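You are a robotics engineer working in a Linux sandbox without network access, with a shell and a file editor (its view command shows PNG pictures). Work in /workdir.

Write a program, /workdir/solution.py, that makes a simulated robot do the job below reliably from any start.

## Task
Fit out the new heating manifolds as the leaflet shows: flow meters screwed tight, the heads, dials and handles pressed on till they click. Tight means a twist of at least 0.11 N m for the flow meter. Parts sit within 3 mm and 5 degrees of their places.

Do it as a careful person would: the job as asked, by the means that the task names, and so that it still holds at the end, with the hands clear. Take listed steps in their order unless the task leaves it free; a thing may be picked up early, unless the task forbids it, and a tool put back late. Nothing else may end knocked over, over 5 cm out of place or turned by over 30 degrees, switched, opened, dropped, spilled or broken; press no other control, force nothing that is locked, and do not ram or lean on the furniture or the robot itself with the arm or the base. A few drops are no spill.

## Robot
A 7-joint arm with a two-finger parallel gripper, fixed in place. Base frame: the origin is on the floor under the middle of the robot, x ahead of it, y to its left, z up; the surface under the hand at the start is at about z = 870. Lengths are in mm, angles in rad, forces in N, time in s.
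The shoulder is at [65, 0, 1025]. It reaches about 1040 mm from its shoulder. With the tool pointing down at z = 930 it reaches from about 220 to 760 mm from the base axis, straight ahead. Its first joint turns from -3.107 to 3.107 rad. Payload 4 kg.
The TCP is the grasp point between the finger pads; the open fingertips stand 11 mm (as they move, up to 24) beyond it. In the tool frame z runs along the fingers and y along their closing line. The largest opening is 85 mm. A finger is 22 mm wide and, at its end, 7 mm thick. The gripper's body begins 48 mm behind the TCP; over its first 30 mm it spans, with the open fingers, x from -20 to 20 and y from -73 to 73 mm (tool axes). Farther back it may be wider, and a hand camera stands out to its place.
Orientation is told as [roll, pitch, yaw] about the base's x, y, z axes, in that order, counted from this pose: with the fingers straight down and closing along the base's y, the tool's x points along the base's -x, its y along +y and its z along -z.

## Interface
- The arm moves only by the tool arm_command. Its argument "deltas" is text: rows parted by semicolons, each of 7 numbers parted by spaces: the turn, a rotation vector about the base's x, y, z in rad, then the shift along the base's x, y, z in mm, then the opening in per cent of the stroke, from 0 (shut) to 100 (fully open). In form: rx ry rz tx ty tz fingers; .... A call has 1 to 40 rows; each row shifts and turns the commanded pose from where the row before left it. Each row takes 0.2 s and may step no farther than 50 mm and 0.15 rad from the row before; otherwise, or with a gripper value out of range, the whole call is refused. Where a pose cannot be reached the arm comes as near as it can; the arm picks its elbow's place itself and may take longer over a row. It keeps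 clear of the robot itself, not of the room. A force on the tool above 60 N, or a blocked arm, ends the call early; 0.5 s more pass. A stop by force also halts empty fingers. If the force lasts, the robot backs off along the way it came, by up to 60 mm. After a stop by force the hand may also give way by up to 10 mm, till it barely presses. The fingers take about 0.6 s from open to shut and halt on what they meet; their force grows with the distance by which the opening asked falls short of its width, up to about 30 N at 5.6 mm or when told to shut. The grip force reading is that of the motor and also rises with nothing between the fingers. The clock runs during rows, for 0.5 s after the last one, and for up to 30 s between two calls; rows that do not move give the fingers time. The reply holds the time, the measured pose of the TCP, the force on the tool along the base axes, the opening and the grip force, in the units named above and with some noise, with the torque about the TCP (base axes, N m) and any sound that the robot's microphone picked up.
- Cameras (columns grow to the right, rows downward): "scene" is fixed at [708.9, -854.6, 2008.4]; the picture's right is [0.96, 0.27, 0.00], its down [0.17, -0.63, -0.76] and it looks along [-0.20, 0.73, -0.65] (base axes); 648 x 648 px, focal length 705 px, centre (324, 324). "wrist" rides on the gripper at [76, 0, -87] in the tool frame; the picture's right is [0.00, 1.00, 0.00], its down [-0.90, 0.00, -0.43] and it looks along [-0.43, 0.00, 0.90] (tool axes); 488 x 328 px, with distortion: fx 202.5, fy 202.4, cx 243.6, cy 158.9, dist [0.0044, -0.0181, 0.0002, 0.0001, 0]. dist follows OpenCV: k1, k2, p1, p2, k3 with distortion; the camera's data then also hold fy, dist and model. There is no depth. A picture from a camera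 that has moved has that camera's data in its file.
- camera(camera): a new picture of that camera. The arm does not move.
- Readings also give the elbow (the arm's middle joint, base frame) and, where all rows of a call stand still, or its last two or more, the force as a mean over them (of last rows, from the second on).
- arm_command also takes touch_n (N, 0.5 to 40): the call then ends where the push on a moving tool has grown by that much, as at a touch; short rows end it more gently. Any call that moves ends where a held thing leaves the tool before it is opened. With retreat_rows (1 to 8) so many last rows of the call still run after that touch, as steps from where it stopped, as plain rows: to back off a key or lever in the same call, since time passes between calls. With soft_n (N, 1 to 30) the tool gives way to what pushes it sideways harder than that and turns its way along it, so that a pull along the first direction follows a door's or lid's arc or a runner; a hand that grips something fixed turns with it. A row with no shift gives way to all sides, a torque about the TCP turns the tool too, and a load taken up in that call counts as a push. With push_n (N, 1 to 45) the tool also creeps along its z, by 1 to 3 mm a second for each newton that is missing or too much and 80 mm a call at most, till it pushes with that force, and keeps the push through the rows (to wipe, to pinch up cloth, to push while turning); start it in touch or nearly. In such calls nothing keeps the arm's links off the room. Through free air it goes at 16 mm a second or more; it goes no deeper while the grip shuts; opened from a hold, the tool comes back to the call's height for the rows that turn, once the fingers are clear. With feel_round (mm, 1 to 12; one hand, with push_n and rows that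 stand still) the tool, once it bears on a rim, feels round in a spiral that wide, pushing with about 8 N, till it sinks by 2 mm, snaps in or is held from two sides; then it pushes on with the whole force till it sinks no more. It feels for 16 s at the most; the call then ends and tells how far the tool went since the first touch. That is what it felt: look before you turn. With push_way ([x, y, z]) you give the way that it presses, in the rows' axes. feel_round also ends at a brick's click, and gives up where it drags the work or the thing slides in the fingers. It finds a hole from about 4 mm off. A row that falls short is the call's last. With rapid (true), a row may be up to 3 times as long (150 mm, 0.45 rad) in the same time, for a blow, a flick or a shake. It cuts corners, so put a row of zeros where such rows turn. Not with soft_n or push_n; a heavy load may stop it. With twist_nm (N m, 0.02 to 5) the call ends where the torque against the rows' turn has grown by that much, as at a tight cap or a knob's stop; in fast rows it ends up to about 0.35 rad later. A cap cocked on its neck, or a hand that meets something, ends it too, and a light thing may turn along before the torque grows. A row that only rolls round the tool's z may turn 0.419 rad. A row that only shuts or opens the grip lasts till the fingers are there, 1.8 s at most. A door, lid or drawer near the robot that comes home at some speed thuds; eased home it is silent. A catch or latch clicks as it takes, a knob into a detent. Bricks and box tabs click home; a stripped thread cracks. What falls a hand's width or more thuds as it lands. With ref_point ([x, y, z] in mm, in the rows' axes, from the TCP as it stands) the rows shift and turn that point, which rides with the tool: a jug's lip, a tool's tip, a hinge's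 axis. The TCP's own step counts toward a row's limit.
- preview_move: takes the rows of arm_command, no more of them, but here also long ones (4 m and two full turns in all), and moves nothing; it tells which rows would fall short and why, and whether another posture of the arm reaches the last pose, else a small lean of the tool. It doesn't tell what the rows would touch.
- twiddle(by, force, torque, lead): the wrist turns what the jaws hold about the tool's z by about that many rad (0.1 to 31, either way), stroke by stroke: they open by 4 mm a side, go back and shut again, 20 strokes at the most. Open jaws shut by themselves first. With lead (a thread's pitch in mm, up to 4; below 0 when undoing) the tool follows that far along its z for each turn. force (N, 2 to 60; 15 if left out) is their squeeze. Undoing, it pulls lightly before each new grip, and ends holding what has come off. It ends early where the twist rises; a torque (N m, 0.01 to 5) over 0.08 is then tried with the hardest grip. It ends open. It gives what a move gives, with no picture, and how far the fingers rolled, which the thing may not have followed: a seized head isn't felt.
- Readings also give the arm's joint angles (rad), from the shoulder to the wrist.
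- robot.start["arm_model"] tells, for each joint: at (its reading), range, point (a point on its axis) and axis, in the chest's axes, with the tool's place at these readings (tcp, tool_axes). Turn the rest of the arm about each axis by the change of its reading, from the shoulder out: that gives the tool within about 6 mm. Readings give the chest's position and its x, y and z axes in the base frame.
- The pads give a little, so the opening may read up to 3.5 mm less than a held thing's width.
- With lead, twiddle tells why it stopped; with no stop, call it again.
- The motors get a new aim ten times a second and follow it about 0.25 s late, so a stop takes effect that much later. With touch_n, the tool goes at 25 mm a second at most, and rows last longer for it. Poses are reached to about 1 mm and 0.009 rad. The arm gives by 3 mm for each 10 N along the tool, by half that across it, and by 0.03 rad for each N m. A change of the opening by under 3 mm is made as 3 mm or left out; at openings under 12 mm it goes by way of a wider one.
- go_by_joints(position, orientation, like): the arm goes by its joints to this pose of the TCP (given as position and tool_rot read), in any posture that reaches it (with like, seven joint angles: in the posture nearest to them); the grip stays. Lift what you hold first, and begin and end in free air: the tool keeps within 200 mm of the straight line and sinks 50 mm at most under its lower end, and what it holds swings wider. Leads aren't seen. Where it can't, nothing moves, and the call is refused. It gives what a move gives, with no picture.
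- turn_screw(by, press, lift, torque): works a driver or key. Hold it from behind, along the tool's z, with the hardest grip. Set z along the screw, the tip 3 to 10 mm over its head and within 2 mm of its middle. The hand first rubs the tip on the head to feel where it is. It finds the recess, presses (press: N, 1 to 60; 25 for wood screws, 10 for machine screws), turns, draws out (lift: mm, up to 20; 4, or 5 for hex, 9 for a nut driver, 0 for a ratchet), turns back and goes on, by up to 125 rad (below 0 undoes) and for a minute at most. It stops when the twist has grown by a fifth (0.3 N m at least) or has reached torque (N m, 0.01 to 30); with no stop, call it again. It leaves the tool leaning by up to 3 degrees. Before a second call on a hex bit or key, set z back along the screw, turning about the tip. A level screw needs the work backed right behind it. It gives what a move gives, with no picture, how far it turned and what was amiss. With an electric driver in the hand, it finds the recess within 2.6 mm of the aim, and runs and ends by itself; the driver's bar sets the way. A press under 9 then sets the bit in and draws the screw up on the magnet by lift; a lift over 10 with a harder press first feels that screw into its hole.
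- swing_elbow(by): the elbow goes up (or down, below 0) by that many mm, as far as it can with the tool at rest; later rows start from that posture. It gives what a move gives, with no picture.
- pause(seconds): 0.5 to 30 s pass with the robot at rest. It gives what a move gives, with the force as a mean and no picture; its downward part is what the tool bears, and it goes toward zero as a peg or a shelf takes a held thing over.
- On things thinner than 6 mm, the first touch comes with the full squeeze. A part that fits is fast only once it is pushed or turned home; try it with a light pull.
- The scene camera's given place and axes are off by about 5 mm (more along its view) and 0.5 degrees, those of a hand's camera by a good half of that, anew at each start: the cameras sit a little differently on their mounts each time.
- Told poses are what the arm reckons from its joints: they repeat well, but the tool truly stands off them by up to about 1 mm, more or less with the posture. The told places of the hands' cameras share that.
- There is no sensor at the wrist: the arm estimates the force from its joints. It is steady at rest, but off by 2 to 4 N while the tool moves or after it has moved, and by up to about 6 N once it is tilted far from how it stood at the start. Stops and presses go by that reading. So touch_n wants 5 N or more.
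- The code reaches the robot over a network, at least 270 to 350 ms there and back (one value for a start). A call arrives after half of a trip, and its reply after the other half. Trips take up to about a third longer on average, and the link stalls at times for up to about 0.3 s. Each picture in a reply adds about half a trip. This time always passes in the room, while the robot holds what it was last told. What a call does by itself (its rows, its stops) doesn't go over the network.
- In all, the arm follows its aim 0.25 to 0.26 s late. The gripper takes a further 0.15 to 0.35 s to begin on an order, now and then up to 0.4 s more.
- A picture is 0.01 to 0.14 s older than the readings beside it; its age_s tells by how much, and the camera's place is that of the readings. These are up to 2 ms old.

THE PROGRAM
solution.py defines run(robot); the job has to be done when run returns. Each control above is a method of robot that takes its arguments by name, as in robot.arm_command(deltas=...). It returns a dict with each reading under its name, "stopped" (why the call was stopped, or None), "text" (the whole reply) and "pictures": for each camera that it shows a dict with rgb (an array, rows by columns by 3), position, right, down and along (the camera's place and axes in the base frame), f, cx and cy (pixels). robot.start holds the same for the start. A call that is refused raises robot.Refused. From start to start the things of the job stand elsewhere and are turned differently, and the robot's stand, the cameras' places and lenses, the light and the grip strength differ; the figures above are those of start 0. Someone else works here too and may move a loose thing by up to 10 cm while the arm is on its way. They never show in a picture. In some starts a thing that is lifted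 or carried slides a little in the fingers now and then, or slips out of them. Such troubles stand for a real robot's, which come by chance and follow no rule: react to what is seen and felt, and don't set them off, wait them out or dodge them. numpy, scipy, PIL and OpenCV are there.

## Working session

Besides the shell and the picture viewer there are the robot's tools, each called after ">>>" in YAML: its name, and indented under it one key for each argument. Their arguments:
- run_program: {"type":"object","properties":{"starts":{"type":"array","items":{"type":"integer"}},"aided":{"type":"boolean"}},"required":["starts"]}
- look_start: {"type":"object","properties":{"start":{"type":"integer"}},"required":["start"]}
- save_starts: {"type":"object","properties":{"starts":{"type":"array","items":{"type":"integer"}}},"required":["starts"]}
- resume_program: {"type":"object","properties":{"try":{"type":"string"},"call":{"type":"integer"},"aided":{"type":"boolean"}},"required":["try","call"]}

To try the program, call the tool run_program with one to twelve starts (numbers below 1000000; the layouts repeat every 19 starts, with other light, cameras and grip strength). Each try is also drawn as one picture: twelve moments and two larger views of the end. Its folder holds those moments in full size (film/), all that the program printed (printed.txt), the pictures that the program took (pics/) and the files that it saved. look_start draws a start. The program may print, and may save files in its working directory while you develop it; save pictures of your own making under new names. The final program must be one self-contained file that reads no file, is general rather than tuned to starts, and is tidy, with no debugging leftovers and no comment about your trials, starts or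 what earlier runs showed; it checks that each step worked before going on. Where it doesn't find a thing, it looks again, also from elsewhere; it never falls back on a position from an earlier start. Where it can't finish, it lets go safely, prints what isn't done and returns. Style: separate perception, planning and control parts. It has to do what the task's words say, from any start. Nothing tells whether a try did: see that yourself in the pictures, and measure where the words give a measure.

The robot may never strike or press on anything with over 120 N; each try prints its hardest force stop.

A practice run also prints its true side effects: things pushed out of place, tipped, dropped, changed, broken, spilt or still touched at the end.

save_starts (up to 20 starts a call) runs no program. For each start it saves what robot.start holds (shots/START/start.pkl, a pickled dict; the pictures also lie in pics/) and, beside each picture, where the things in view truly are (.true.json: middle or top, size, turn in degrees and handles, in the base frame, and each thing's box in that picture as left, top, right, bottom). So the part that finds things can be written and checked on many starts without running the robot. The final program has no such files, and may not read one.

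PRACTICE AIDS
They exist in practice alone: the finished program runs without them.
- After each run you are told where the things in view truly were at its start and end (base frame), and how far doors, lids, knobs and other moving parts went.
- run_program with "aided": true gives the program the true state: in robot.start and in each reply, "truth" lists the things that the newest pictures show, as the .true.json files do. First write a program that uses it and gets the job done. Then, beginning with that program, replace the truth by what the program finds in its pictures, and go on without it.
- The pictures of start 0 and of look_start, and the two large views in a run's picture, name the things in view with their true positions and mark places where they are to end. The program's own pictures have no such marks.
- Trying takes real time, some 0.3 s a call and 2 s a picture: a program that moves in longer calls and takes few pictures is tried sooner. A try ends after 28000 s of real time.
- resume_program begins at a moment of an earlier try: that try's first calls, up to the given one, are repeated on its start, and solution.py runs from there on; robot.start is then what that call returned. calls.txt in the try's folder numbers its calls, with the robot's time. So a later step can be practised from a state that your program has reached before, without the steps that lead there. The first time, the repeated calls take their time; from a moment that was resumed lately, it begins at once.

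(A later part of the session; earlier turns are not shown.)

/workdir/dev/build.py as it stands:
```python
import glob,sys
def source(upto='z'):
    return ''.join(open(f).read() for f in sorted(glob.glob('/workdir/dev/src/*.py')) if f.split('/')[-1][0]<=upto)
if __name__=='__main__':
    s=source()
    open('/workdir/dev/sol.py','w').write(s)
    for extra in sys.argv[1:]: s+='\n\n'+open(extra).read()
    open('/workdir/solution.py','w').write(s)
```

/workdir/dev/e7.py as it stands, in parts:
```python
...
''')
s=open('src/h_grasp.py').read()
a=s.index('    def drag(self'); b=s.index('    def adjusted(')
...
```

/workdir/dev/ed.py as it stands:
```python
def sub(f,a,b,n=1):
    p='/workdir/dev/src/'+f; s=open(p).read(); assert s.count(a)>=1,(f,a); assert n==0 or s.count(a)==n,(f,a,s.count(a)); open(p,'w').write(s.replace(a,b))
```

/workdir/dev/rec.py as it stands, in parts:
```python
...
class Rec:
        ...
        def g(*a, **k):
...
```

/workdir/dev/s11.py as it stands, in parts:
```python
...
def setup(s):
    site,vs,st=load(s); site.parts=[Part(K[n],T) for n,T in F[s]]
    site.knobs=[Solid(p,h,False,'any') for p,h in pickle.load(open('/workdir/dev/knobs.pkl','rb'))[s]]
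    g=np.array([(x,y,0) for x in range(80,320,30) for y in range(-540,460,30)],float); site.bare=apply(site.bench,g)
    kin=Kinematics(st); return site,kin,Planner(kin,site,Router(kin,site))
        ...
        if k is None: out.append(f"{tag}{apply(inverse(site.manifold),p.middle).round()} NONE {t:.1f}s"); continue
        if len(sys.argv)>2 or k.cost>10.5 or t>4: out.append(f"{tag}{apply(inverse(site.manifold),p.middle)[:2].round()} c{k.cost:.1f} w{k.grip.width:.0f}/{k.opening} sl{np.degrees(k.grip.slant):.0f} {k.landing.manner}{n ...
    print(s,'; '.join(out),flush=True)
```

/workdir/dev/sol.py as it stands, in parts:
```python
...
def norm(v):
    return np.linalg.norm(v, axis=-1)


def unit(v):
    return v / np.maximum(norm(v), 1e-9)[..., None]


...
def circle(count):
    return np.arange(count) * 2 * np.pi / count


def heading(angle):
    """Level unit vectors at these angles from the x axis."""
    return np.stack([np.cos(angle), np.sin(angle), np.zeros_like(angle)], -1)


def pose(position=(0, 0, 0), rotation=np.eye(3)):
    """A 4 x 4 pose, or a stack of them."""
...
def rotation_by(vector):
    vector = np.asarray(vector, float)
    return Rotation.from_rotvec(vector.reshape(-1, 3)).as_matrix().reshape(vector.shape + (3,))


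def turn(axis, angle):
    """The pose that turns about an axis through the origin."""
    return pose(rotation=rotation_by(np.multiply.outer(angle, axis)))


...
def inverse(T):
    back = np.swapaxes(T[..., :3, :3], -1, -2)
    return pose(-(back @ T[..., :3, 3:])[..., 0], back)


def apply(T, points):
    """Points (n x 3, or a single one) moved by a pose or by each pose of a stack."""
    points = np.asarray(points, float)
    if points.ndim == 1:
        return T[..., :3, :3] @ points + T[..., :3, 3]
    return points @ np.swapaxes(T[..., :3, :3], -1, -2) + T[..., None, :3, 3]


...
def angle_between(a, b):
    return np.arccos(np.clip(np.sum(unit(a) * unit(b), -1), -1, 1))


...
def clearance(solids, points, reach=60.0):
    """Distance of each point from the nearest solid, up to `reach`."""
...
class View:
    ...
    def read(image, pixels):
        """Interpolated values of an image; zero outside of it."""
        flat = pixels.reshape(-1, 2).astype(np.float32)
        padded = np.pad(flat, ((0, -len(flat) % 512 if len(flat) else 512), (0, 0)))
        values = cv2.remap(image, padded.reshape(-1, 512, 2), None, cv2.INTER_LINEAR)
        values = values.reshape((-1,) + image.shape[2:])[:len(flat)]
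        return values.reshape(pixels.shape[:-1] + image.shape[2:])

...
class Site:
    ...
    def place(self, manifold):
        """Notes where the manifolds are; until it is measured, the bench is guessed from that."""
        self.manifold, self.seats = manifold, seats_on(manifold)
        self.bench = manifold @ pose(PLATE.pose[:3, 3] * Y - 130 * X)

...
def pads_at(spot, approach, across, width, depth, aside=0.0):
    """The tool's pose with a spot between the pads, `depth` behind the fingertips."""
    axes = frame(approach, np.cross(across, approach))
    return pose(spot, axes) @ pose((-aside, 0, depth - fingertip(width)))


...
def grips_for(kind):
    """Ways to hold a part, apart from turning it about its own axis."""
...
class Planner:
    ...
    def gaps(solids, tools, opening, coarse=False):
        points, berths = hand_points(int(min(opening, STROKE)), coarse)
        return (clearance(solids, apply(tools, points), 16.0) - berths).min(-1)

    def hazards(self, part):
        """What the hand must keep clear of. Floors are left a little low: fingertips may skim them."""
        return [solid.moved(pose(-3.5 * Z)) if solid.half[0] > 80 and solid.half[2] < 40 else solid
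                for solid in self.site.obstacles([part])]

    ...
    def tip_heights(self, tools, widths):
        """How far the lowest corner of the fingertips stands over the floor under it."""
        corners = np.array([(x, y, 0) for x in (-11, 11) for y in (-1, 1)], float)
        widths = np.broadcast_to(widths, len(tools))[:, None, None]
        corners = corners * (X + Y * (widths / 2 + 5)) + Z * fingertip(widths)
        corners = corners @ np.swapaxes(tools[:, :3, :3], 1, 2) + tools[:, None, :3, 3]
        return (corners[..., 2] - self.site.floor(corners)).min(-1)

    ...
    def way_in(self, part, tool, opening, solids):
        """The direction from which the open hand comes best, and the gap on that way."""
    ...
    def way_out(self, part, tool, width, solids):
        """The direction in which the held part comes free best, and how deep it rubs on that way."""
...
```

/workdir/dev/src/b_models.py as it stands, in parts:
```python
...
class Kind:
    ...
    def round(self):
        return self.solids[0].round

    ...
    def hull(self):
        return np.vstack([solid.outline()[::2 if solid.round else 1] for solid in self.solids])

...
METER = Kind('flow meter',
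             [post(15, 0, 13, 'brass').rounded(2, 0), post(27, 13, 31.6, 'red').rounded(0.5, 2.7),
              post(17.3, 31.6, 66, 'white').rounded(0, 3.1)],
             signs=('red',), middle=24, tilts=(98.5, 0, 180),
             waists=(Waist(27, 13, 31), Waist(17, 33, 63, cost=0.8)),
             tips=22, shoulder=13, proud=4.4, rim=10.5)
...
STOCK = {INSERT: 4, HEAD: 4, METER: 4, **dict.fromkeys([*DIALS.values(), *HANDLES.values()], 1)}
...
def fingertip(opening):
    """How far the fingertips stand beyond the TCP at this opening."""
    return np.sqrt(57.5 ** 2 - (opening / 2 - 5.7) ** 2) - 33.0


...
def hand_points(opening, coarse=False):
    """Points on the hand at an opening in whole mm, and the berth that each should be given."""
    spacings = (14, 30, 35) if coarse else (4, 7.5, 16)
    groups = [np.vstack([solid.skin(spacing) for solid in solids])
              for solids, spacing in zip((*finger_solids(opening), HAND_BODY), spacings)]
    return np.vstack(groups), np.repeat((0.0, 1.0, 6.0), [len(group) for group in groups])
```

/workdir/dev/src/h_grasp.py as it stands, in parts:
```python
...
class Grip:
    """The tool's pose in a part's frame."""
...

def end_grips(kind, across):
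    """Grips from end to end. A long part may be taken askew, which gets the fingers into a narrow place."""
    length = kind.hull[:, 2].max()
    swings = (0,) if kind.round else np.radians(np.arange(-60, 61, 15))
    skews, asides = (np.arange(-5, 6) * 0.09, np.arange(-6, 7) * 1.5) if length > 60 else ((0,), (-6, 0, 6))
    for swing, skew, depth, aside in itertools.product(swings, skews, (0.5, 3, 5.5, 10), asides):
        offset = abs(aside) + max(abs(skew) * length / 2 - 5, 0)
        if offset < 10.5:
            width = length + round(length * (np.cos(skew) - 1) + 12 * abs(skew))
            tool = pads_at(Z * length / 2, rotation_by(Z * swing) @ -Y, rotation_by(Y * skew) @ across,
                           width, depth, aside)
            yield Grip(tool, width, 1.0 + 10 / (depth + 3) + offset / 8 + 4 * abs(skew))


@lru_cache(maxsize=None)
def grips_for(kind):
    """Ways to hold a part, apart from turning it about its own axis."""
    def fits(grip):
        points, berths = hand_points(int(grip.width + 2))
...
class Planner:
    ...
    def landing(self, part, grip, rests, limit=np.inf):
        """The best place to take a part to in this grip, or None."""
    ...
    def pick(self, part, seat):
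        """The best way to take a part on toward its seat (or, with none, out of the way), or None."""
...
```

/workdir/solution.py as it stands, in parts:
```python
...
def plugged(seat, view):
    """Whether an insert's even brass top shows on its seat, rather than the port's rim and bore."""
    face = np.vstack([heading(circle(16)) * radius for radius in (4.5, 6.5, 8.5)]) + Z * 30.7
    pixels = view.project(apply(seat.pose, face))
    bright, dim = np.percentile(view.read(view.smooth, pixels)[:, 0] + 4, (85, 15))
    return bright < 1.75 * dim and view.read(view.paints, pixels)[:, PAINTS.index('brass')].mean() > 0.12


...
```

```bash
cd /workdir/dev; export OMP_NUM_THREADS=1; cat > x11.py <<'E'
from s11 import *
np.set_printoptions(precision=2,suppress=True,linewidth=200)
for s,at in ((12,(4,13)),(17,(-4,24)),(0,(1,14))):
    site,kin,pl=setup(s); Mi=inverse(site.manifold)
    p=min(site.parts,key=lambda p:norm(apply(Mi,p.middle)[:2]-at))
    print(s,(Mi@p.pose)[:3,2:].T.ravel(), 'ends',apply(Mi@p.pose,np.array([0*Z,66*Z])).round(1).ravel())
    grips=[g for g in grips_for(METER)]; solids=pl.hazards(p)
    spins=p.pose@turn(Z,circle(36)); tools=(spins[:,None]@np.array([g.tool for g in grips])).reshape(-1,4,4); num=np.tile(np.arange(len(grips)),36)
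    W=np.array([g.width for g in grips])[num]
    ok=(angle_between(tools[:,:3,2],-Z)<.8)&(np.abs(tools[:,2,1])<.5)&(pl.tip_heights(tools,W)>1.2)
    out=[]
    for w in sorted(set(W)):
        i=np.flatnonzero(ok&(W==w))
        if not len(i): continue
        g0=np.concatenate([pl.gaps(solids,tools[j],w+5) for j in np.array_split(i,len(i)//50+1)])
        for b in np.argsort(-g0)[:2]:
            T=Mi@tools[i[b]]
            print('  w',w,len(i),'gap %.1f'%g0[b],'cost %.1f'%grips[num[i[b]]].cost,'y',T[:3,1],'z',T[:3,2],T[:3,3].round(1),'wayin',pl.way_in(p,tools[i[b]],w+5,solids)[1].round(1),'out',pl.way_out(p,tools[i[b]],w,solids)[1].round(1))
print(len(grips))
E
python x11.py
```

```text
12 [-0.52  0.84 -0.15 16.26 -6.7  30.26] ends [ 16.3  -6.7  30.3 -18.3  48.7  20.5]
  w 17.0 306 gap -2.7 cost 2.2 y [-0.85 -0.5   0.17] z [-0.2   0.01 -0.98] [-3.9 31.9 42.8] wayin -2.7 out 4.3
  w 17.0 306 gap -2.7 cost 2.2 y [ 0.85  0.5  -0.17] z [-0.2   0.01 -0.98] [-3.9 31.9 42.8] wayin -2.7 out 4.3
  w 27.0 436 gap -5.5 cost 1.2 y [-0.85 -0.5   0.17] z [-0.2   0.01 -0.98] [ 4.9 17.7 44.9] wayin -4.7 out 3.3
  w 27.0 436 gap -5.5 cost 1.2 y [ 0.85  0.5  -0.17] z [-0.2   0.01 -0.98] [ 4.9 17.7 44.9] wayin -4.7 out 3.3
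  w 65.0 52 gap -3.4 cost 6.9 y [-0.11  0.99 -0.06] z [ 0.22 -0.03 -0.97] [-4.9 21.5 42.3] wayin -0.3 out 3.2
  w 65.0 52 gap -3.4 cost 6.9 y [ 0.11 -0.99  0.06] z [ 0.22 -0.03 -0.97] [-4.9 21.5 42.3] wayin -0.3 out 3.2
  w 66.0 678 gap -4.4 cost 6.3 y [-0.19  0.97 -0.14] z [ 0.08 -0.13 -0.99] [-3.8 22.8 42.2] wayin -0.6 out 2.7
  w 66.0 678 gap -4.4 cost 6.3 y [ 0.19 -0.97  0.14] z [ 0.08 -0.13 -0.99] [-3.8 22.8 42.2] wayin -0.6 out 2.7
  w 67.0 2076 gap -3.8 cost 5.6 y [ 0.37 -0.91  0.21] z [-0.22 -0.3  -0.93] [-4.1 23.8 43.3] wayin -3.3 out 5.2
  w 67.0 2076 gap -3.8 cost 5.6 y [-0.37  0.91 -0.21] z [-0.22 -0.3  -0.93] [-4.1 23.8 43.3] wayin -3.3 out 5.2
17 [-0.19 -0.97 -0.15  0.63 47.43 30.29] ends [  0.6  47.4  30.3 -12.  -16.6  20.6]
  w 17.0 312 gap -6.3 cost 3.8 y [-0.97  0.16  0.17] z [-0.09  0.42 -0.9 ] [-5.7 -4.6 44.1] wayin 0.0 out 3.6
  w 17.0 312 gap -6.3 cost 3.8 y [ 0.97 -0.16 -0.17] z [-0.09  0.42 -0.9 ] [-5.7 -4.6 44.1] wayin 0.0 out 3.6
  w 27.0 440 gap -5.6 cost 1.0 y [-0.97  0.16  0.17] z [-0.19 -0.08 -0.98] [ 0.3 31.4 43.7] wayin -5.7 out 5.2
  w 27.0 440 gap -5.6 cost 1.0 y [ 0.97 -0.16 -0.17] z [-0.19 -0.08 -0.98] [ 0.3 31.4 43.7] wayin -5.7 out 5.2
  w 65.0 52 gap -2.0 cost 6.9 y [ 0.26 -0.96 -0.13] z [ 0.03  0.14 -0.99] [-6.2 12.9 42.6] wayin -0.4 out 0.5
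  w 65.0 52 gap -2.0 cost 6.9 y [-0.26  0.96  0.13] z [ 0.03  0.14 -0.99] [-6.2 12.9 42.6] wayin -0.4 out 0.5
  w 66.0 682 gap -0.7 cost 6.5 y [-0.16  0.98  0.08] z [ 0.2   0.11 -0.97] [-6.2 14.  42.7] wayin 2.3 out 0.0
  w 66.0 682 gap -0.7 cost 6.5 y [ 0.16 -0.98 -0.08] z [ 0.2   0.11 -0.97] [-6.2 14.  42.7] wayin 2.3 out 0.0
  w 67.0 2100 gap -0.9 cost 6.2 y [ 0.07 -0.99 -0.1 ] z [ 0.2   0.11 -0.97] [-3.1 13.9 43. ] wayin 5.7 out 0.0
  w 67.0 2100 gap -0.9 cost 6.2 y [-0.07  0.99  0.1 ] z [ 0.2   0.11 -0.97] [-3.1 13.9 43. ] wayin 5.7 out 0.0
0 [-0.24  0.96 -0.15  6.49 -9.51 30.33] ends [ 6.5 -9.5 30.3 -9.4 53.8 20.6]
  w 17.0 316 gap -3.0 cost 2.8 y [ 0.96  0.21 -0.17] z [-0.19  0.07 -0.98] [-1.  35.  44.2] wayin -3.0 out 3.0
  w 17.0 316 gap -3.0 cost 2.8 y [-0.96 -0.21  0.17] z [-0.19  0.07 -0.98] [-1.  35.  44.2] wayin -3.0 out 3.0
  w 27.0 444 gap -4.8 cost 1.4 y [-0.96 -0.21  0.17] z [-0.07 -0.43 -0.9 ] [ 1.5 24.  44.4] wayin -5.0 out 3.5
  w 27.0 444 gap -4.8 cost 1.4 y [ 0.96  0.21 -0.17] z [-0.07 -0.43 -0.9 ] [ 1.5 24.  44.4] wayin -5.0 out 3.5
  w 65.0 52 gap 3.0 cost 5.2 y [ 0.21  0.97 -0.13] z [ 0.04 -0.14 -0.99] [-1.9 23.9 37.7] wayin 2.6 out 0.0
  w 65.0 52 gap 3.0 cost 5.2 y [-0.21 -0.97  0.13] z [ 0.04 -0.14 -0.99] [-1.9 23.9 37.7] wayin 2.6 out 0.0
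  w 66.0 682 gap 7.6 cost 6.3 y [ 0.12  0.98 -0.14] z [ 0.04 -0.14 -0.99] [-0.6 24.4 42.4] wayin 8.5 out 0.0
  w 66.0 682 gap 7.6 cost 6.3 y [-0.12 -0.98  0.14] z [ 0.04 -0.14 -0.99] [-0.6 24.4 42.4] wayin 8.5 out 0.0
  w 67.0 2104 gap 9.8 cost 5.8 y [-0.03 -0.99  0.14] z [ 0.04 -0.14 -0.99] [ 1.  24.5 42.2] wayin 10.0 out 0.0
  w 67.0 2104 gap 9.8 cost 5.8 y [ 0.03  0.99 -0.14] z [ 0.04 -0.14 -0.99] [ 1.  24.5 42.2] wayin 10.0 out 0.0
1946
```

```bash
cd /workdir/dev; export OMP_NUM_THREADS=1; cat > x12.py <<'E'
from s11 import *
np.set_printoptions(precision=2,suppress=True,linewidth=200)
for s,at in ((12,(4,13)),(17,(-4,24))):
    site,kin,pl=setup(s); M=site.manifold; Mi=inverse(M)
    p=min(site.parts,key=lambda p:norm(apply(Mi,p.middle)[:2]-at)); solids=pl.hazards(p)
    c=apply(p.pose,Z*33); res=[]
    a=Mi[:3,:3]@p.pose[:3,2]; yaw0=np.arctan2(a[1],a[0])
    for skew in np.arange(-6,7)*.09:
      for pitch in (0,.075,.15):
        across=M[:3,:3]@(heading(yaw0+skew)*np.cos(pitch)-Z*np.sin(pitch))
        for aside in np.arange(-6,7)*1.5:
          for depth in (0.5,2,3.5,5.5):
            ap=unit(-Z+across*across[2])
            T=pads_at(c,ap,across,67,depth,aside)
            H=apply(inverse(T)@p.pose,p.kind.hull); i,j=H[:,1].argmax(),H[:,1].argmin()
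            m=min(11-abs(H[i,0]),11-abs(H[j,0]))
            if m>1: res.append((pl.gaps(solids,T,H[i,1]-H[j,1]+6),skew,pitch,aside,depth,m,fingertip(67)-H[i,2],fingertip(67)-H[j,2],T))
    res.sort(key=lambda r:-r[0]); print(s)
    for r in res[:12]:
        P,b=hand_points(73); Q=apply(r[-1],P); k=np.argmin(clearance(solids,Q,16.)-b)
        print(np.array(r[:-1]),P[k],apply(Mi,Q[k]),'out',pl.way_out(p,r[-1],67,solids)[1].round(1))
E
python x12.py
```

```text
12
[-1.02 -0.45  0.    0.    0.5   2.41 -0.11  1.67] [ 7.33 44.   15.56] [-13.03  63.95  26.66] out 0.0
[-1.2  -0.27  0.    0.    0.5   8.41 -0.11  1.67] [ 0.   44.   15.56] [-13.5   63.18  26.66] out 0.0
[-1.21 -0.36  0.    3.    0.5   3.29 -0.11  1.67] [ 3.67 44.   15.56] [-10.31  64.    26.66] out 0.0
[-1.32 -0.45  0.    1.5   2.    1.77  1.39  3.17] [ 7.33 44.   15.56] [-11.54  64.11  25.16] out 0.0
[-1.4  -0.27  0.    3.    0.5   6.34 -0.11  1.67] [ 0.   44.   15.56] [-10.62  64.03  26.66] out 0.0
[-1.48 -0.45  0.    1.5   3.5   1.77  2.89  4.67] [ 7.33 44.   15.56] [-11.54  64.11  23.66] out 0.0
[-1.48 -0.36  0.    0.    0.5   5.39 -0.11  1.67] [ 3.67 44.   15.56] [-13.25  63.41  26.66] out 0.0
[-1.53 -0.27  0.   -3.    0.5   5.41 -0.11  1.67] [-3.67 44.   15.56] [-12.86  63.37  26.66] out 0.8
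[-1.54 -0.45  0.    1.5   0.5   1.77 -0.11  1.67] [ 7.33 44.   15.56] [-11.54  64.11  26.66] out 0.0
[-1.54 -0.36  0.   -3.    2.    2.39  1.39  3.17] [ 0.   44.   15.56] [-12.6   63.54  25.16] out 0.2
[-1.6  -0.36  0.07  1.5   0.5   6.1  -1.85  2.88] [ 3.67 44.   15.56] [-11.78  63.68  23.35] out 0.1
[-1.61 -0.36  0.    4.5   2.    1.79  1.39  3.17] [ 7.33 44.   15.56] [-12.43  63.58  25.16] out 0.0
17
[ 4.7   0.09  0.   -9.    0.5   1.28  3.04 -1.06] [-11.    36.5   15.56] [-11.44 -20.69  26.7 ] out 0.0
[ 4.7   0.09  0.   -7.5   0.5   2.78  3.04 -1.06] [-11.    36.5   15.56] [-12.93 -20.53  26.7 ] out 0.0
[ 4.7   0.09  0.   -6.    0.5   4.28  3.04 -1.06] [-11.    36.5   15.56] [-14.42 -20.38  26.7 ] out 0.0
[ 4.7   0.09  0.   -4.5   0.5   5.78  3.04 -1.06] [-11.    36.5   15.56] [-15.91 -20.22  26.7 ] out 0.0
[ 4.7   0.18  0.   -9.    0.5   1.55 -0.09  1.66] [-11.    36.5   15.56] [ -8.17 -21.06  26.7 ] out 0.0
[ 4.7   0.18  0.   -7.5   0.5   3.05 -0.09  1.66] [-11.    36.5   15.56] [ -9.67 -21.04  26.7 ] out 0.0
[ 4.7   0.18  0.   -6.    0.5   4.55 -0.09  1.66] [-11.    36.5   15.56] [-11.17 -21.02  26.7 ] out 0.0
[ 4.7   0.18  0.   -4.5   0.5   6.05 -0.09  1.66] [-11.    36.5   15.56] [-12.67 -21.    26.7 ] out 0.0
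[ 4.7   0.18  0.   -3.    0.5   7.55 -0.09  1.66] [-11.    36.5   15.56] [-14.17 -20.98  26.7 ] out 0.0
[ 4.7   0.18  0.   -1.5   0.5   9.05 -0.09  1.66] [-11.    36.5   15.56] [-15.67 -20.96  26.7 ] out 0.0
[ 4.7   0.18  0.    0.    0.5   9.59 -0.09  1.66] [-11.    36.5   15.56] [-17.17 -20.94  26.7 ] out 0.0
[ 4.7   0.18  0.    1.5   0.5   8.09 -0.09  1.66] [-11.    36.5   15.56] [-18.67 -20.91  26.7 ] out 0.0
```

```bash
cd /workdir/dev; export OMP_NUM_THREADS=1; python - <<'E'
from ed import sub
s=open('src/h_grasp.py').read()
a=s.index('def end_grips'); b=s.index('@lru_cache',a)
s=s[:a]+'''def end_grips(kind, across):
    """Grips from end to end. A meter is taken level as it lies, and askew to get into a narrow place."""
    length = kind.hull[:, 2].max()
    swings = (0,) if kind.round else np.radians(np.arange(-60, 61, 15))
    slope, skews, depths, asides = 0, (0,), (0.5, 3, 5.5, 10), (-6, 0, 6)
    if kind is METER:
        slope, skews = np.radians(90 - kind.lying), np.arange(-5, 6) * 0.09
        depths, asides = (2.5, 5, 9), np.arange(-4, 5) * 2.0
    for swing, skew, depth, aside in itertools.product(swings, skews, depths, asides):
        offset, askew = abs(aside) + max(abs(skew) * length / 2 - 5, 0), np.hypot(skew, slope)
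        if offset < 10.5:
            width, level = round(length * np.cos(askew) + 12 * askew), rotation_by(X * slope)
            tool = pads_at(Z * length / 2, level @ rotation_by(Z * swing) @ -Y,
                           level @ rotation_by(Y * skew) @ across, width, depth, aside)
            yield Grip(tool, width, 1.0 + 10 / (depth + 3) + offset / 8 + 4 * abs(skew))


'''+s[b:]
open('src/h_grasp.py','w').write(s)
E
python build.py rec.py; cat > x13.py <<'E'
from s11 import *
np.set_printoptions(precision=2,suppress=True,linewidth=200)
for s,at in ((12,(4,13)),(17,(-4,24)),(0,(1,14))):
    site,kin,pl=setup(s); M=site.manifold; Mi=inverse(M)
    p=min(site.parts,key=lambda p:norm(apply(Mi,p.middle)[:2]-at))
    site.parts=[q for q in site.parts if q is p or norm(q.middle-p.middle)>130]
    t=time.time(); k=pl.pick(p,None)
    if k: T=Mi@k.path[2]; print(s,'c%.1f'%k.cost,k.grip.width,k.opening,'gc %.1f'%k.grip.cost,T[:3,1],T[:3,2],T[:3,3],k.way_out@M[:3,:3],k.landing.manner,k.landing.cost,'gap',pl.gaps(pl.hazards(p),k.path[2],k.opening),time.time()-t)
    else: print(s,None)
print(len(grips_for(METER)),[sorted({g.width for g in grips_for(k)}) for k in STOCK])
E
python x13.py; grep -n "def fits" -B3 -A12 src/h_grasp.py | head -5
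```

```text
12 c18.3 66 82 gc 5.4 [ 0.18 -0.98  0.06] [-0.15 -0.09 -0.99] [-0.74 22.01 40.58] [0. 0. 1.] flat 10.13865243012981 gap 4.338177161831738 1.2048227787017822
17 c18.1 67 83 gc 3.4 [-0.1  -0.99  0.  ] [-0. -0. -1.] [-3.67 15.2  40.25] [0. 0. 1.] flat 10.498743893557446 gap 1.662942492253105 0.6952612400054932
0 c17.4 67 83 gc 4.7 [-0.03  1.   -0.07] [-0.33 -0.07 -0.94] [-4.09 23.24 42.06] [0. 0. 1.] flat 10.27970140208577 gap 4.820042368493266 1.142652988433838
1584 [[22, 36], [40, 53], [17, 27, 64, 66, 67], [7.5, 32, 40], [7.5, 32, 40], [16, 22, 28, 54], [16, 22, 28, 54]]
70-@lru_cache(maxsize=None)
71-def grips_for(kind):
72-    """Ways to hold a part, apart from turning it about its own axis."""
73:    def fits(grip):
74-        points, berths = hand_points(int(grip.width + 2))
```

```bash
cd /workdir/dev; export OMP_NUM_THREADS=1; sed -i 's/k.cost>10.5 or t>4/k.cost>12.5 or t>5/' s11.py; (python s11.py "range(0,19,2)" > o1.txt & python s11.py "range(1,19,2)" > o2.txt; wait); sort -n o1.txt o2.txt | cut -c1-420
```

```text
0 meter99[ 1. 14.] c17.4 w67/83 sl98 flat98 1.2s; meter90[ 40. 125.] c14.5 w67/83 sl98 flat98 1.0s; handle90[ 220. -529.] c14.1 w28/44 sl90 flat90 0.7s
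1 meter99[ 77. 122.] c13.4 w17/33 sl105 flat98 0.6s; handle90[  71. -643.] c15.3 w28/44 sl90 flat90 0.6s; handle90[ 177. -456.] c15.1 w28/44 sl90 flat90 0.5s
2 handle90[ 225. -620.] c16.6 w28/44 sl90 flat90 0.1s
3 meter99[ 102. -136.] c13.2 w67/83 sl98 flat98 0.4s; meter99[ 97. -43.] c13.9 w27/36 sl105 flat98 0.3s
4 meter98[ 9. 11.] c17.4 w67/83 sl98 flat98 0.6s
5 meter98[ 1. 24.] c15.9 w66/82 sl98 flat98 1.3s; meter98[-109.  200.] c13.4 w67/83 sl98 flat98 0.6s; dial180[-55. 396.] c14.0 w40/56 sl135 flat90 0.6s
6 meter98[-78. 355.] c13.6 w67/83 sl98 flat98 2.8s
7 head90[ -81. -602.] c10.9 w40/56 sl90 flat90 7.4s
8 meter99[ 98. -67.] c13.0 w17/33 sl105 flat98 0.6s; dial180[-62. 393.] c13.9 w40/56 sl135 flat90 0.5s
9 meter99[ 100. -131.] c13.0 w27/43 sl90 flat98 0.5s
10 meter98[74. 63.] c13.4 w67/83 sl98 flat98 0.7s; dial180[144. 206.] c14.0 w40/56 sl135 flat90 0.7s; handle90[ 232. -386.] c14.9 w22/38 sl135 flat90 0.3s
11 meter98[-106.  235.] c16.8 w67/76 sl98 flat98 0.7s
12 meter99[171. 322.] c13.1 w27/43 sl105 flat98 0.5s; meter99[ 4. 13. 27.] NONE 0.4s; meter99[ -5. 104.] c14.9 w27/36 sl105 flat98 1.0s; meter98[-71. 108.] c13.0 w27/43 sl105 flat98 0.6s; dial180[-62. 395.] c13.8 w40/56 sl135 flat90 0.5s; handle90[ 101. -295.    7.] NONE 0.1s
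13 meter99[169.  98.] c12.7 w27/36 sl75 hole0 0.7s
14 meter98[ 83. 122.] c12.9 w27/43 sl105 flat98 0.4s; meter99[104. -74.] c12.8 w67/83 sl98 flat98 0.4s; meter99[101. 228.] c13.3 w17/33 sl105 flat98 0.8s; meter98[  -8. -154.   27.] NONE 0.4s
15 meter98[ 68. 351.] c14.0 w27/36 sl60 flat0 1.1s
16 meter98[-2.  9.] c17.0 w67/83 sl98 flat98 0.6s; meter98[-107.  228.] c13.3 w67/83 sl98 flat98 0.6s
17 meter98[-4. 24.] c18.1 w67/83 sl98 flat98 0.7s; meter99[ 56. 347.] c12.5 w67/83 sl98 flat98 0.3s; dial180[-93. 390.] c13.9 w40/56 sl135 flat90 0.5s
18 meter99[128. -36.] c12.9 w67/83 sl98 flat98 0.9s; meter99[ 97. -98.] c14.2 w27/36 sl90 flat98 0.4s; dial180[ 54. 394.] c13.7 w40/56 sl135 flat90 0.5s
```

```bash
cd /workdir/dev
python build.py rec.py; python -c "import ast;ast.parse(open('/workdir/solution.py').read())"
```

```text
(no output)
```

>>> run_program:
  starts: [19,27,28,32,34,35,36,37]
  aided: true

```text
start 19: the program ran to its end; ended at 3039 s after 1222 calls; force stops 0; side effects: none; picture: runs/020_start19/film.png
truly, at the start (base frame, mm): valve insert middle [292.0, 478.0, 888.0], turned 49.0 degrees; valve insert middle [146.0, 354.0, 888.0], turned -173.0 degrees; valve insert middle [-51.0, 535.0, 888.0], turned -155.0 degrees; valve insert middle [-30.0, 510.0, 881.0], turned 36.0 degrees; flow meter middle [238.0, 302.0, 895.0], turned 149.0 degrees; valve head middle [629.0, -11.0, 890.0], turned 9.0 degrees; flow meter middle [190.0, 396.0, 883.0], turned 149.0 degrees; valve head middle [600.0, 171.0, 890.0], turned 51.0 degrees; flow meter middle [226.0, 505.0, 883.0], turned 142.0 degrees; valve head middle [680.0, 77.0, 890.0], turned 174.0 degrees; flow meter middle [332.0, 425.0, 883.0], turned 19.0 degrees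; valve head middle [511.0, 326.0, 890.0], turned -133.0 degrees; dial thermometer middle [11.0, 589.0, 886.0], turned -47.0 degrees; wing handle middle [703.0, -171.0, 878.0], turned 109.0 degrees; dial thermometer middle [102.0, 582.0, 886.0], turned -70.0 degrees; wing handle middle [786.0, 69.0, 878.0], turned -126.0 degrees
truly, at the end (base frame, mm): flow meter middle [373.0, 111.0, 967.0], turned -156.0 degrees; valve head middle [450.0, 153.0, 964.0], turned 55.0 degrees; flow meter middle [302.0, 182.0, 967.0], turned -117.0 degrees; valve head middle [344.0, 259.0, 964.0], turned -12.0 degrees; flow meter middle [267.0, 217.0, 967.0], turned 163.0 degrees; valve head middle [414.0, 188.0, 964.0], turned -2.0 degrees; flow meter middle [337.0, 146.0, 967.0], turned -159.0 degrees; valve head middle [379.0, 224.0, 964.0], turned -162.0 degrees; dial thermometer middle [226.0, 258.0, 946.0], turned 123.0 degrees; wing handle middle [180.0, 304.0, 950.0], turned -45.0 degrees; dial thermometer middle [285.0, 318.0, 946.0], turned 36.0 degrees; wing handle middle [239.0, 363.0, 950.0], turned 135.0 degrees; nickel bars drawer middle [399.0, 655.0, 1063.0], slid to 0.0 (shut 0.0, open 160.0); brass pulls drawer middle [399.0, 655.0, 1145.0], slid to 0.0 (shut 0.0, open 160.0); brackets drawer middle [524.0, 530.0, 1063.0], slid to 0.0 (shut 0.0, open 160.0); dowels drawer middle [524.0, 530.0, 1145.0], slid to 0.0 (shut 0.0, open 160.0)
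truly, parts that move: washers drawer slides from 0 (shut) to 160 (open) mm: 0 at the start, 0 to 0 on the way, 0 at the end; nickel bars drawer slides from 0 (shut) to 160 (open) mm: 0 at the start, 0 to 0 on the way, 0 at the end; mending drawer slides from 0 (shut) to 160 (open) mm: 0 at the start, 0 to 0 on the way, 0 at the end; mirror plates drawer slides from 0 (shut) to 160 (open) mm: 0 at the start, 0 to 0 on the way, 0 at the end; top bolts drawer slides from 0 (shut) to 160 (open) mm: 0 at the start, 0 to 0 on the way, 0 at the end; keys drawer slides from 0 (shut) to 160 (open) mm: -0 at the start, -0 to -0 on the way, -0 at the end; coach screws drawer slides from 0 (shut) to 160 (open) mm: 0 at the start, 0 to 0 on the way, 0 at the end; wedge pins drawer slides from 0 (shut) to 160 (open) mm: 0 at the start, 0 to 0 on the way, 0 at the end
All parts are fitted.

start 27: the program ran to its end; ended at 2314 s after 906 calls; force stops 0; side effects: none; picture: runs/020_start27/film.png
truly, at the start (base frame, mm): valve insert middle [637.0, 340.0, 888.0], turned 20.0 degrees; valve insert middle [648.0, 189.0, 888.0], turned 58.0 degrees; valve insert middle [667.0, 259.0, 888.0], turned -12.0 degrees; valve insert middle [633.0, 139.0, 888.0], turned -141.0 degrees; flow meter middle [604.0, 410.0, 883.0], turned 90.0 degrees; valve head middle [632.0, -126.0, 890.0], turned 169.0 degrees; flow meter middle [598.0, 66.0, 883.0], turned 65.0 degrees; valve head middle [502.0, -405.0, 890.0], turned 91.0 degrees; flow meter middle [542.0, 432.0, 883.0], turned -123.0 degrees; valve head middle [619.0, -440.0, 890.0], turned -152.0 degrees; flow meter middle [591.0, 5.0, 884.0], turned -49.0 degrees; valve head middle [508.0, -497.0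, 890.0], turned 176.0 degrees; dial thermometer middle [484.0, 124.0, 898.0], turned -32.0 degrees; wing handle middle [566.0, -258.0, 878.0], turned -172.0 degrees; dial thermometer middle [421.0, 467.0, 886.0], turned -32.0 degrees; wing handle middle [432.0, -469.0, 878.0], turned 165.0 degrees
truly, at the end (base frame, mm): flow meter middle [442.0, -85.0, 967.0], turned 74.0 degrees; valve head middle [526.0, -10.0, 964.0], turned 99.0 degrees; flow meter middle [442.0, 15.0, 967.0], turned -52.0 degrees; valve head middle [526.0, -110.0, 964.0], turned 140.0 degrees; flow meter middle [442.0, -135.0, 967.0], turned 17.0 degrees; valve head middle [526.0, -160.0, 964.0], turned 121.0 degrees; flow meter middle [442.0, -35.0, 967.0], turned -117.0 degrees; valve head middle [526.0, -60.0, 964.0], turned 20.0 degrees; dial thermometer middle [442.0, 73.0, 946.0], turned -166.0 degrees; wing handle middle [442.0, 138.0, 950.0], turned 90.0 degrees; dial thermometer middle [526.0, 73.0, 946.0], turned 145.0 degrees; wing handle middle [526.0, 138.0, 950.0], turned -90.0 degrees; brackets drawer middle [846.0, 54.0, 1063.0], slid to 0.0 (shut 0.0, open 160.0); dowels drawer middle [846.0, 54.0, 1145.0], slid to 0.0 (shut 0.0, open 160.0); coach screws drawer middle [846.0, 54.0, 981.0], slid to 0.0 (shut 0.0, open 160.0); nickel bars drawer middle [846.0, 231.0, 1063.0], slid to 0.0 (shut 0.0, open 160.0)
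truly, parts that move: brackets drawer slides from 0 (shut) to 160 (open) mm: 0 at the start, 0 to 0 on the way, 0 at the end; dowels drawer slides from 0 (shut) to 160 (open) mm: 0 at the start, 0 to 0 on the way, 0 at the end; coach screws drawer slides from 0 (shut) to 160 (open) mm: 0 at the start, 0 to 0 on the way, 0 at the end; nickel bars drawer slides from 0 (shut) to 160 (open) mm: 0 at the start, 0 to 0 on the way, 0 at the end
All parts are fitted.

start 28: the program ran to its end; ended at 2010 s after 803 calls; force stops 0; side effects: none; picture: runs/020_start28/film.png
truly, at the start (base frame, mm): valve insert middle [547.0, 173.0, 888.0], turned -163.0 degrees; valve insert middle [615.0, 22.0, 888.0], turned 69.0 degrees; valve insert middle [552.0, 107.0, 888.0], turned -86.0 degrees; valve insert middle [530.0, 289.0, 888.0], turned 96.0 degrees; flow meter middle [454.0, 441.0, 883.0], turned -34.0 degrees; valve head middle [419.0, -434.0, 890.0], turned 58.0 degrees; flow meter middle [544.0, 1.0, 883.0], turned -29.0 degrees; valve head middle [452.0, -345.0, 890.0], turned 157.0 degrees; flow meter middle [576.0, 380.0, 883.0], turned 130.0 degrees; valve head middle [653.0, -163.0, 890.0], turned -37.0 degrees; flow meter middle [541.0, -51.0, 883.0], turned 49.0 degrees; valve head middle [642.0, -422.0, 890.0], turned 8.0 degrees; dial thermometer middle [655.0, 159.0, 886.0], turned 54.0 degrees; wing handle middle [603.0, -290.0, 878.0], turned -18.0 degrees; dial thermometer middle [402.0, 304.0, 895.0], turned 106.0 degrees; wing handle middle [520.0, -249.0, 878.0], turned 82.0 degrees
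truly, at the end (base frame, mm): flow meter middle [392.0, -135.0, 967.0], turned 56.0 degrees; valve head middle [476.0, -60.0, 964.0], turned -89.0 degrees; flow meter middle [392.0, -35.0, 967.0], turned -121.0 degrees; valve head middle [476.0, -110.0, 964.0], turned 120.0 degrees; flow meter middle [392.0, -85.0, 967.0], turned 13.0 degrees; valve head middle [476.0, -160.0, 964.0], turned -84.0 degrees; flow meter middle [392.0, 15.0, 967.0], turned 108.0 degrees; valve head middle [476.0, -10.0, 964.0], turned -45.0 degrees; dial thermometer middle [392.0, 73.0, 946.0], turned -25.0 degrees; wing handle middle [392.0, 138.0, 950.0], turned -90.0 degrees; dial thermometer middle [476.0, 73.0, 946.0], turned 42.0 degrees; wing handle middle [476.0, 138.0, 950.0], turned -90.0 degrees; nickel bars drawer middle [796.0, 231.0, 1063.0], slid to 0.0 (shut 0.0, open 160.0); brass pulls drawer middle [796.0, 231.0, 1145.0], slid to 0.0 (shut 0.0, open 160.0); brackets drawer middle [796.0, 54.0, 1063.0], slid to 0.0 (shut 0.0, open 160.0); dowels drawer middle [796.0, 54.0, 1145.0], slid to 0.0 (shut 0.0, open 160.0)
truly, parts that move: nickel bars drawer slides from 0 (shut) to 160 (open) mm: 0 at the start, 0 to 0 on the way, 0 at the end; brass pulls drawer slides from 0 (shut) to 160 (open) mm: 0 at the start, 0 to 0 on the way, 0 at the end; brackets drawer slides from 0 (shut) to 160 (open) mm: 0 at the start, 0 to 0 on the way, 0 at the end; dowels drawer slides from 0 (shut) to 160 (open) mm: 0 at the start, 0 to 0 on the way, 0 at the end
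All parts are fitted.

start 32: the program ran to its end; ended at 2020 s after 806 calls; force stops 0; side effects: none; picture: runs/020_start32/film.png
truly, at the start (base frame, mm): valve insert middle [590.0, 131.0, 888.0], turned -1.0 degrees; valve insert middle [476.0, 319.0, 888.0], turned 18.0 degrees; valve insert middle [276.0, 198.0, 888.0], turned 65.0 degrees; valve insert middle [493.0, 398.0, 888.0], turned 119.0 degrees; flow meter middle [509.0, 68.0, 883.0], turned 139.0 degrees; valve head middle [303.0, -343.0, 890.0], turned -170.0 degrees; flow meter middle [529.0, 280.0, 883.0], turned -84.0 degrees; valve head middle [366.0, -503.0, 890.0], turned 158.0 degrees; flow meter middle [312.0, 382.0, 883.0], turned 136.0 degrees; valve head middle [567.0, -505.0, 890.0], turned -41.0 degrees; flow meter middle [552.0, 112.0, 883.0], turned 11.0 degrees; valve head middle [489.0, -148.0, 890.0], turned 75.0 degrees; dial thermometer middle [418.0, 154.0, 883.0], turned -21.0 degrees; wing handle middle [454.0, -316.0, 878.0], turned 56.0 degrees; dial thermometer middle [333.0, 320.0, 895.0], turned -90.0 degrees; wing handle middle [346.0, -579.0, 878.0], turned -159.0 degrees
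truly, at the end (base frame, mm): flow meter middle [342.0, -35.0, 967.0], turned 152.0 degrees; valve head middle [426.0, -210.0, 964.0], turned -54.0 degrees; flow meter middle [342.0, -85.0, 967.0], turned -105.0 degrees; valve head middle [426.0, -160.0, 964.0], turned 10.0 degrees; flow meter middle [342.0, -135.0, 967.0], turned 66.0 degrees; valve head middle [426.0, -110.0, 964.0], turned 130.0 degrees; flow meter middle [342.0, -185.0, 967.0], turned -109.0 degrees; valve head middle [426.0, -60.0, 964.0], turned -15.0 degrees; dial thermometer middle [342.0, 23.0, 946.0], turned 4.0 degrees; wing handle middle [342.0, 88.0, 950.0], turned 90.0 degrees; dial thermometer middle [426.0, 23.0, 946.0], turned 79.0 degrees; wing handle middle [426.0, 88.0, 950.0], turned 90.0 degrees; brackets drawer middle [746.0, 4.0, 1063.0], slid to 0.0 (shut 0.0, open 160.0); dowels drawer middle [746.0, 4.0, 1145.0], slid to 0.0 (shut 0.0, open 160.0); nickel bars drawer middle [746.0, 181.0, 1063.0], slid to 0.0 (shut 0.0, open 160.0); brass pulls drawer middle [746.0, 181.0, 1145.0], slid to 0.0 (shut 0.0, open 160.0)
truly, parts that move: brackets drawer slides from 0 (shut) to 160 (open) mm: 0 at the start, 0 to 0 on the way, 0 at the end; dowels drawer slides from 0 (shut) to 160 (open) mm: 0 at the start, 0 to 0 on the way, 0 at the end; nickel bars drawer slides from 0 (shut) to 160 (open) mm: 0 at the start, 0 to 0 on the way, 0 at the end; brass pulls drawer slides from 0 (shut) to 160 (open) mm: 0 at the start, 0 to 0 on the way, 0 at the end
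All parts are fitted.

start 34: the program ran to its end; ended at 2104 s after 835 calls; force stops 0; side effects: none; picture: runs/020_start34/film.png
truly, at the start (base frame, mm): valve insert middle [383.0, 403.0, 888.0], turned 81.0 degrees; valve insert middle [692.0, 145.0, 888.0], turned 55.0 degrees; valve insert middle [396.0, 451.0, 888.0], turned -138.0 degrees; valve insert middle [390.0, 188.0, 888.0], turned 119.0 degrees; flow meter middle [590.0, 321.0, 883.0], turned -79.0 degrees; valve head middle [485.0, -398.0, 890.0], turned -15.0 degrees; flow meter middle [464.0, 434.0, 883.0], turned -111.0 degrees; valve head middle [678.0, -85.0, 890.0], turned 13.0 degrees; flow meter middle [544.0, 421.0, 883.0], turned -156.0 degrees; valve head middle [455.0, -523.0, 890.0], turned 123.0 degrees; flow meter middle [588.0, 192.0, 883.0], turned 125.0 degrees; valve head middle [596.0, -121.0, 890.0], turned 6.0 degrees; dial thermometer middle [380.0, 302.0, 883.0], turned -98.0 degrees; wing handle middle [663.0, -201.0, 878.0], turned -18.0 degrees; dial thermometer middle [607.0, 249.0, 886.0], turned 5.0 degrees; wing handle middle [583.0, -476.0, 878.0], turned -70.0 degrees
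truly, at the end (base frame, mm): flow meter middle [442.0, -35.0, 967.0], turned -95.0 degrees; valve head middle [526.0, -110.0, 964.0], turned -51.0 degrees; flow meter middle [442.0, -135.0, 967.0], turned -178.0 degrees; valve head middle [526.0, -60.0, 964.0], turned -34.0 degrees; flow meter middle [442.0, -85.0, 967.0], turned 75.0 degrees; valve head middle [526.0, -160.0, 963.0], turned -48.0 degrees; flow meter middle [442.0, 15.0, 967.0], turned 133.0 degrees; valve head middle [526.0, -10.0, 964.0], turned 157.0 degrees; dial thermometer middle [442.0, 73.0, 946.0], turned 168.0 degrees; wing handle middle [442.0, 138.0, 950.0], turned 90.0 degrees; dial thermometer middle [526.0, 73.0, 946.0], turned 79.0 degrees; wing handle middle [526.0, 138.0, 950.0], turned 90.0 degrees; brackets drawer middle [846.0, 54.0, 1063.0], slid to 0.0 (shut 0.0, open 160.0); dowels drawer middle [846.0, 54.0, 1145.0], slid to 0.0 (shut 0.0, open 160.0); coach screws drawer middle [846.0, 54.0, 981.0], slid to 0.0 (shut 0.0, open 160.0); nickel bars drawer middle [846.0, 231.0, 1063.0], slid to 0.0 (shut 0.0, open 160.0)
truly, parts that move: brackets drawer slides from 0 (shut) to 160 (open) mm: 0 at the start, 0 to 0 on the way, 0 at the end; dowels drawer slides from 0 (shut) to 160 (open) mm: 0 at the start, 0 to 0 on the way, 0 at the end; coach screws drawer slides from 0 (shut) to 160 (open) mm: 0 at the start, 0 to 0 on the way, 0 at the end; nickel bars drawer slides from 0 (shut) to 160 (open) mm: 0 at the start, 0 to 0 on the way, 0 at the end
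All parts are fitted.

start 35: the program ran to its end; ended at 2309 s after 935 calls; force stops 0; side effects: none; picture: runs/020_start35/film.png
truly, at the start (base frame, mm): valve insert middle [659.0, 288.0, 888.0], turned -12.0 degrees; valve insert middle [452.0, 248.0, 888.0], turned -116.0 degrees; valve insert middle [335.0, 87.0, 888.0], turned 34.0 degrees; valve insert middle [558.0, 304.0, 888.0], turned 9.0 degrees; flow meter middle [328.0, 343.0, 883.0], turned -82.0 degrees; valve head middle [370.0, -294.0, 890.0], turned 141.0 degrees; flow meter middle [567.0, 120.0, 883.0], turned 178.0 degrees; valve head middle [608.0, -416.0, 890.0], turned -155.0 degrees; flow meter middle [529.0, 31.0, 887.0], turned 25.0 degrees; valve head middle [571.0, -87.0, 890.0], turned -152.0 degrees; flow meter middle [430.0, 141.0, 895.0], turned 97.0 degrees; valve head middle [531.0, -312.0, 890.0], turned 15.0 degrees; dial thermometer middle [340.0, 465.0, 883.0], turned 41.0 degrees; wing handle middle [475.0, -222.0, 878.0], turned -131.0 degrees; dial thermometer middle [322.0, 181.0, 890.0], turned -90.0 degrees; wing handle middle [476.0, -407.0, 878.0], turned 172.0 degrees
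truly, at the end (base frame, mm): flow meter middle [392.0, -85.0, 967.0], turned -177.0 degrees; valve head middle [476.0, -10.0, 964.0], turned -18.0 degrees; flow meter middle [392.0, 15.0, 967.0], turned -12.0 degrees; valve head middle [476.0, -110.0, 963.0], turned 98.0 degrees; flow meter middle [392.0, 65.0, 967.0], turned -80.0 degrees; valve head middle [476.0, -60.0, 964.0], turned 82.0 degrees; flow meter middle [392.0, -35.0, 967.0], turned 36.0 degrees; valve head middle [476.0, 40.0, 964.0], turned -91.0 degrees; dial thermometer middle [392.0, 123.0, 946.0], turned 134.0 degrees; wing handle middle [392.0, 188.0, 950.0], turned -89.0 degrees; dial thermometer middle [476.0, 123.0, 946.0], turned 109.0 degrees; wing handle middle [476.0, 188.0, 950.0], turned 90.0 degrees; nickel bars drawer middle [796.0, 281.0, 1063.0], slid to 0.0 (shut 0.0, open 160.0); brass pulls drawer middle [796.0, 281.0, 1145.0], slid to 0.0 (shut 0.0, open 160.0); brackets drawer middle [796.0, 104.0, 1063.0], slid to 0.0 (shut 0.0, open 160.0); dowels drawer middle [796.0, 104.0, 1145.0], slid to 0.0 (shut 0.0, open 160.0)
truly, parts that move: nickel bars drawer slides from 0 (shut) to 160 (open) mm: 0 at the start, 0 to 0 on the way, 0 at the end; brass pulls drawer slides from 0 (shut) to 160 (open) mm: 0 at the start, 0 to 0 on the way, 0 at the end; brackets drawer slides from 0 (shut) to 160 (open) mm: 0 at the start, 0 to 0 on the way, 0 at the end; dowels drawer slides from 0 (shut) to 160 (open) mm: 0 at the start, 0 to 0 on the way, 0 at the end
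All parts are fitted.

start 36: the program ran to its end; ended at 2183 s after 847 calls; force stops 0; side effects: none; picture: runs/020_start36/film.png
truly, at the start (base frame, mm): valve insert middle [667.0, -49.0, 888.0], turned -31.0 degrees; valve insert middle [384.0, 49.0, 888.0], turned -124.0 degrees; valve insert middle [376.0, 145.0, 888.0], turned -126.0 degrees; valve insert middle [712.0, 55.0, 888.0], turned -145.0 degrees; flow meter middle [478.0, -12.0, 895.0], turned -101.0 degrees; valve head middle [384.0, -356.0, 890.0], turned 115.0 degrees; flow meter middle [601.0, -85.0, 883.0], turned -99.0 degrees; valve head middle [650.0, -264.0, 890.0], turned -147.0 degrees; flow meter middle [595.0, 2.0, 883.0], turned -54.0 degrees; valve head middle [487.0, -565.0, 890.0], turned -12.0 degrees; flow meter middle [548.0, 322.0, 883.0], turned 7.0 degrees; valve head middle [531.0, -371.0, 890.0], turned 72.0 degrees; dial thermometer middle [663.0, 158.0, 886.0], turned -150.0 degrees; wing handle middle [583.0, -525.0, 878.0], turned 58.0 degrees; dial thermometer middle [390.0, 364.0, 886.0], turned -97.0 degrees; wing handle middle [422.0, -494.0, 878.0], turned 174.0 degrees
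truly, at the end (base frame, mm): flow meter middle [442.0, -185.0, 967.0], turned -48.0 degrees; valve head middle [526.0, -110.0, 964.0], turned 142.0 degrees; flow meter middle [442.0, -85.0, 967.0], turned 86.0 degrees; valve head middle [526.0, -260.0, 964.0], turned -48.0 degrees; flow meter middle [442.0, -135.0, 967.0], turned 45.0 degrees; valve head middle [526.0, -210.0, 964.0], turned -22.0 degrees; flow meter middle [442.0, -235.0, 967.0], turned 127.0 degrees; valve head middle [526.0, -160.0, 964.0], turned -166.0 degrees; dial thermometer middle [442.0, -27.0, 946.0], turned 171.0 degrees; wing handle middle [442.0, 38.0, 950.0], turned 90.0 degrees; dial thermometer middle [526.0, -27.0, 946.0], turned 35.0 degrees; wing handle middle [526.0, 38.0, 950.0], turned 90.0 degrees; brackets drawer middle [846.0, -46.0, 1063.0], slid to 0.0 (shut 0.0, open 160.0); dowels drawer middle [846.0, -46.0, 1145.0], slid to 0.0 (shut 0.0, open 160.0); coach screws drawer middle [846.0, -46.0, 981.0], slid to 0.0 (shut 0.0, open 160.0); blocks drawer middle [846.0, -182.0, 1063.0], slid to 0.0 (shut 0.0, open 160.0)
truly, parts that move: brackets drawer slides from 0 (shut) to 160 (open) mm: 0 at the start, 0 to 0 on the way, 0 at the end; dowels drawer slides from 0 (shut) to 160 (open) mm: 0 at the start, 0 to 0 on the way, 0 at the end; coach screws drawer slides from 0 (shut) to 160 (open) mm: 0 at the start, 0 to 0 on the way, 0 at the end; blocks drawer slides from 0 (shut) to 160 (open) mm: 0 at the start, 0 to 0 on the way, 0 at the end
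All parts are fitted.

start 37: the program ran to its end; ended at 2088 s after 830 calls; force stops 0; side effects: none; picture: runs/020_start37/film.png
truly, at the start (base frame, mm): valve insert middle [284.0, 83.0, 888.0], turned -154.0 degrees; valve insert middle [428.0, 148.0, 888.0], turned -149.0 degrees; valve insert middle [585.0, -12.0, 888.0], turned -170.0 degrees; valve insert middle [284.0, 141.0, 888.0], turned 101.0 degrees; flow meter middle [520.0, -9.0, 883.0], turned 30.0 degrees; valve head middle [258.0, -53.0, 890.0], turned 174.0 degrees; flow meter middle [504.0, 299.0, 883.0], turned 42.0 degrees; valve head middle [343.0, -510.0, 890.0], turned 168.0 degrees; flow meter middle [483.0, -84.0, 883.0], turned -22.0 degrees; valve head middle [555.0, -246.0, 890.0], turned -92.0 degrees; flow meter middle [500.0, 48.0, 883.0], turned 96.0 degrees; valve head middle [386.0, -611.0, 890.0], turned 7.0 degrees; dial thermometer middle [332.0, 460.0, 886.0], turned 72.0 degrees; wing handle middle [610.0, -381.0, 878.0], turned -113.0 degrees; dial thermometer middle [438.0, 416.0, 887.0], turned 80.0 degrees; wing handle middle [422.0, -359.0, 878.0], turned 121.0 degrees
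truly, at the end (base frame, mm): flow meter middle [342.0, -135.0, 967.0], turned 179.0 degrees; valve head middle [426.0, -60.0, 964.0], turned -82.0 degrees; flow meter middle [342.0, -185.0, 967.0], turned -21.0 degrees; valve head middle [426.0, -160.0, 963.0], turned 148.0 degrees; flow meter middle [342.0, -85.0, 967.0], turned -64.0 degrees; valve head middle [426.0, -110.0, 964.0], turned 20.0 degrees; flow meter middle [342.0, -35.0, 967.0], turned 165.0 degrees; valve head middle [426.0, -210.0, 964.0], turned 82.0 degrees; dial thermometer middle [342.0, 23.0, 946.0], turned -28.0 degrees; wing handle middle [342.0, 88.0, 950.0], turned 90.0 degrees; dial thermometer middle [426.0, 23.0, 946.0], turned -105.0 degrees; wing handle middle [426.0, 88.0, 950.0], turned -90.0 degrees; brackets drawer middle [746.0, 4.0, 1063.0], slid to 0.0 (shut 0.0, open 160.0); dowels drawer middle [746.0, 4.0, 1145.0], slid to 0.0 (shut 0.0, open 160.0); nickel bars drawer middle [746.0, 181.0, 1063.0], slid to 0.0 (shut 0.0, open 160.0); brass pulls drawer middle [746.0, 181.0, 1145.0], slid to 0.0 (shut 0.0, open 160.0)
truly, parts that move: washers drawer slides from 0 (shut) to 160 (open) mm: 0 at the start, 0 to 0 on the way, 0 at the end; coach screws drawer slides from 0 (shut) to 160 (open) mm: 0 at the start, 0 to 0 on the way, 0 at the end; nickel bars drawer slides from 0 (shut) to 160 (open) mm: 0 at the start, 0 to 0 on the way, 0 at the end; mending drawer slides from 0 (shut) to 160 (open) mm: 0 at the start, 0 to 0 on the way, 0 at the end; mirror plates drawer slides from 0 (shut) to 160 (open) mm: 0 at the start, 0 to 0 on the way, 0 at the end; blue packer drawer slides from 0 (shut) to 160 (open) mm: 0 at the start, 0 to 0 on the way, 0 at the end; keys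 drawer slides from 0 (shut) to 160 (open) mm: -0 at the start, -0 to -0 on the way, -0 at the end; wedge pins drawer slides from 0 (shut) to 160 (open) mm: 0 at the start, 0 to 0 on the way, 0 at the end
All parts are fitted.
```

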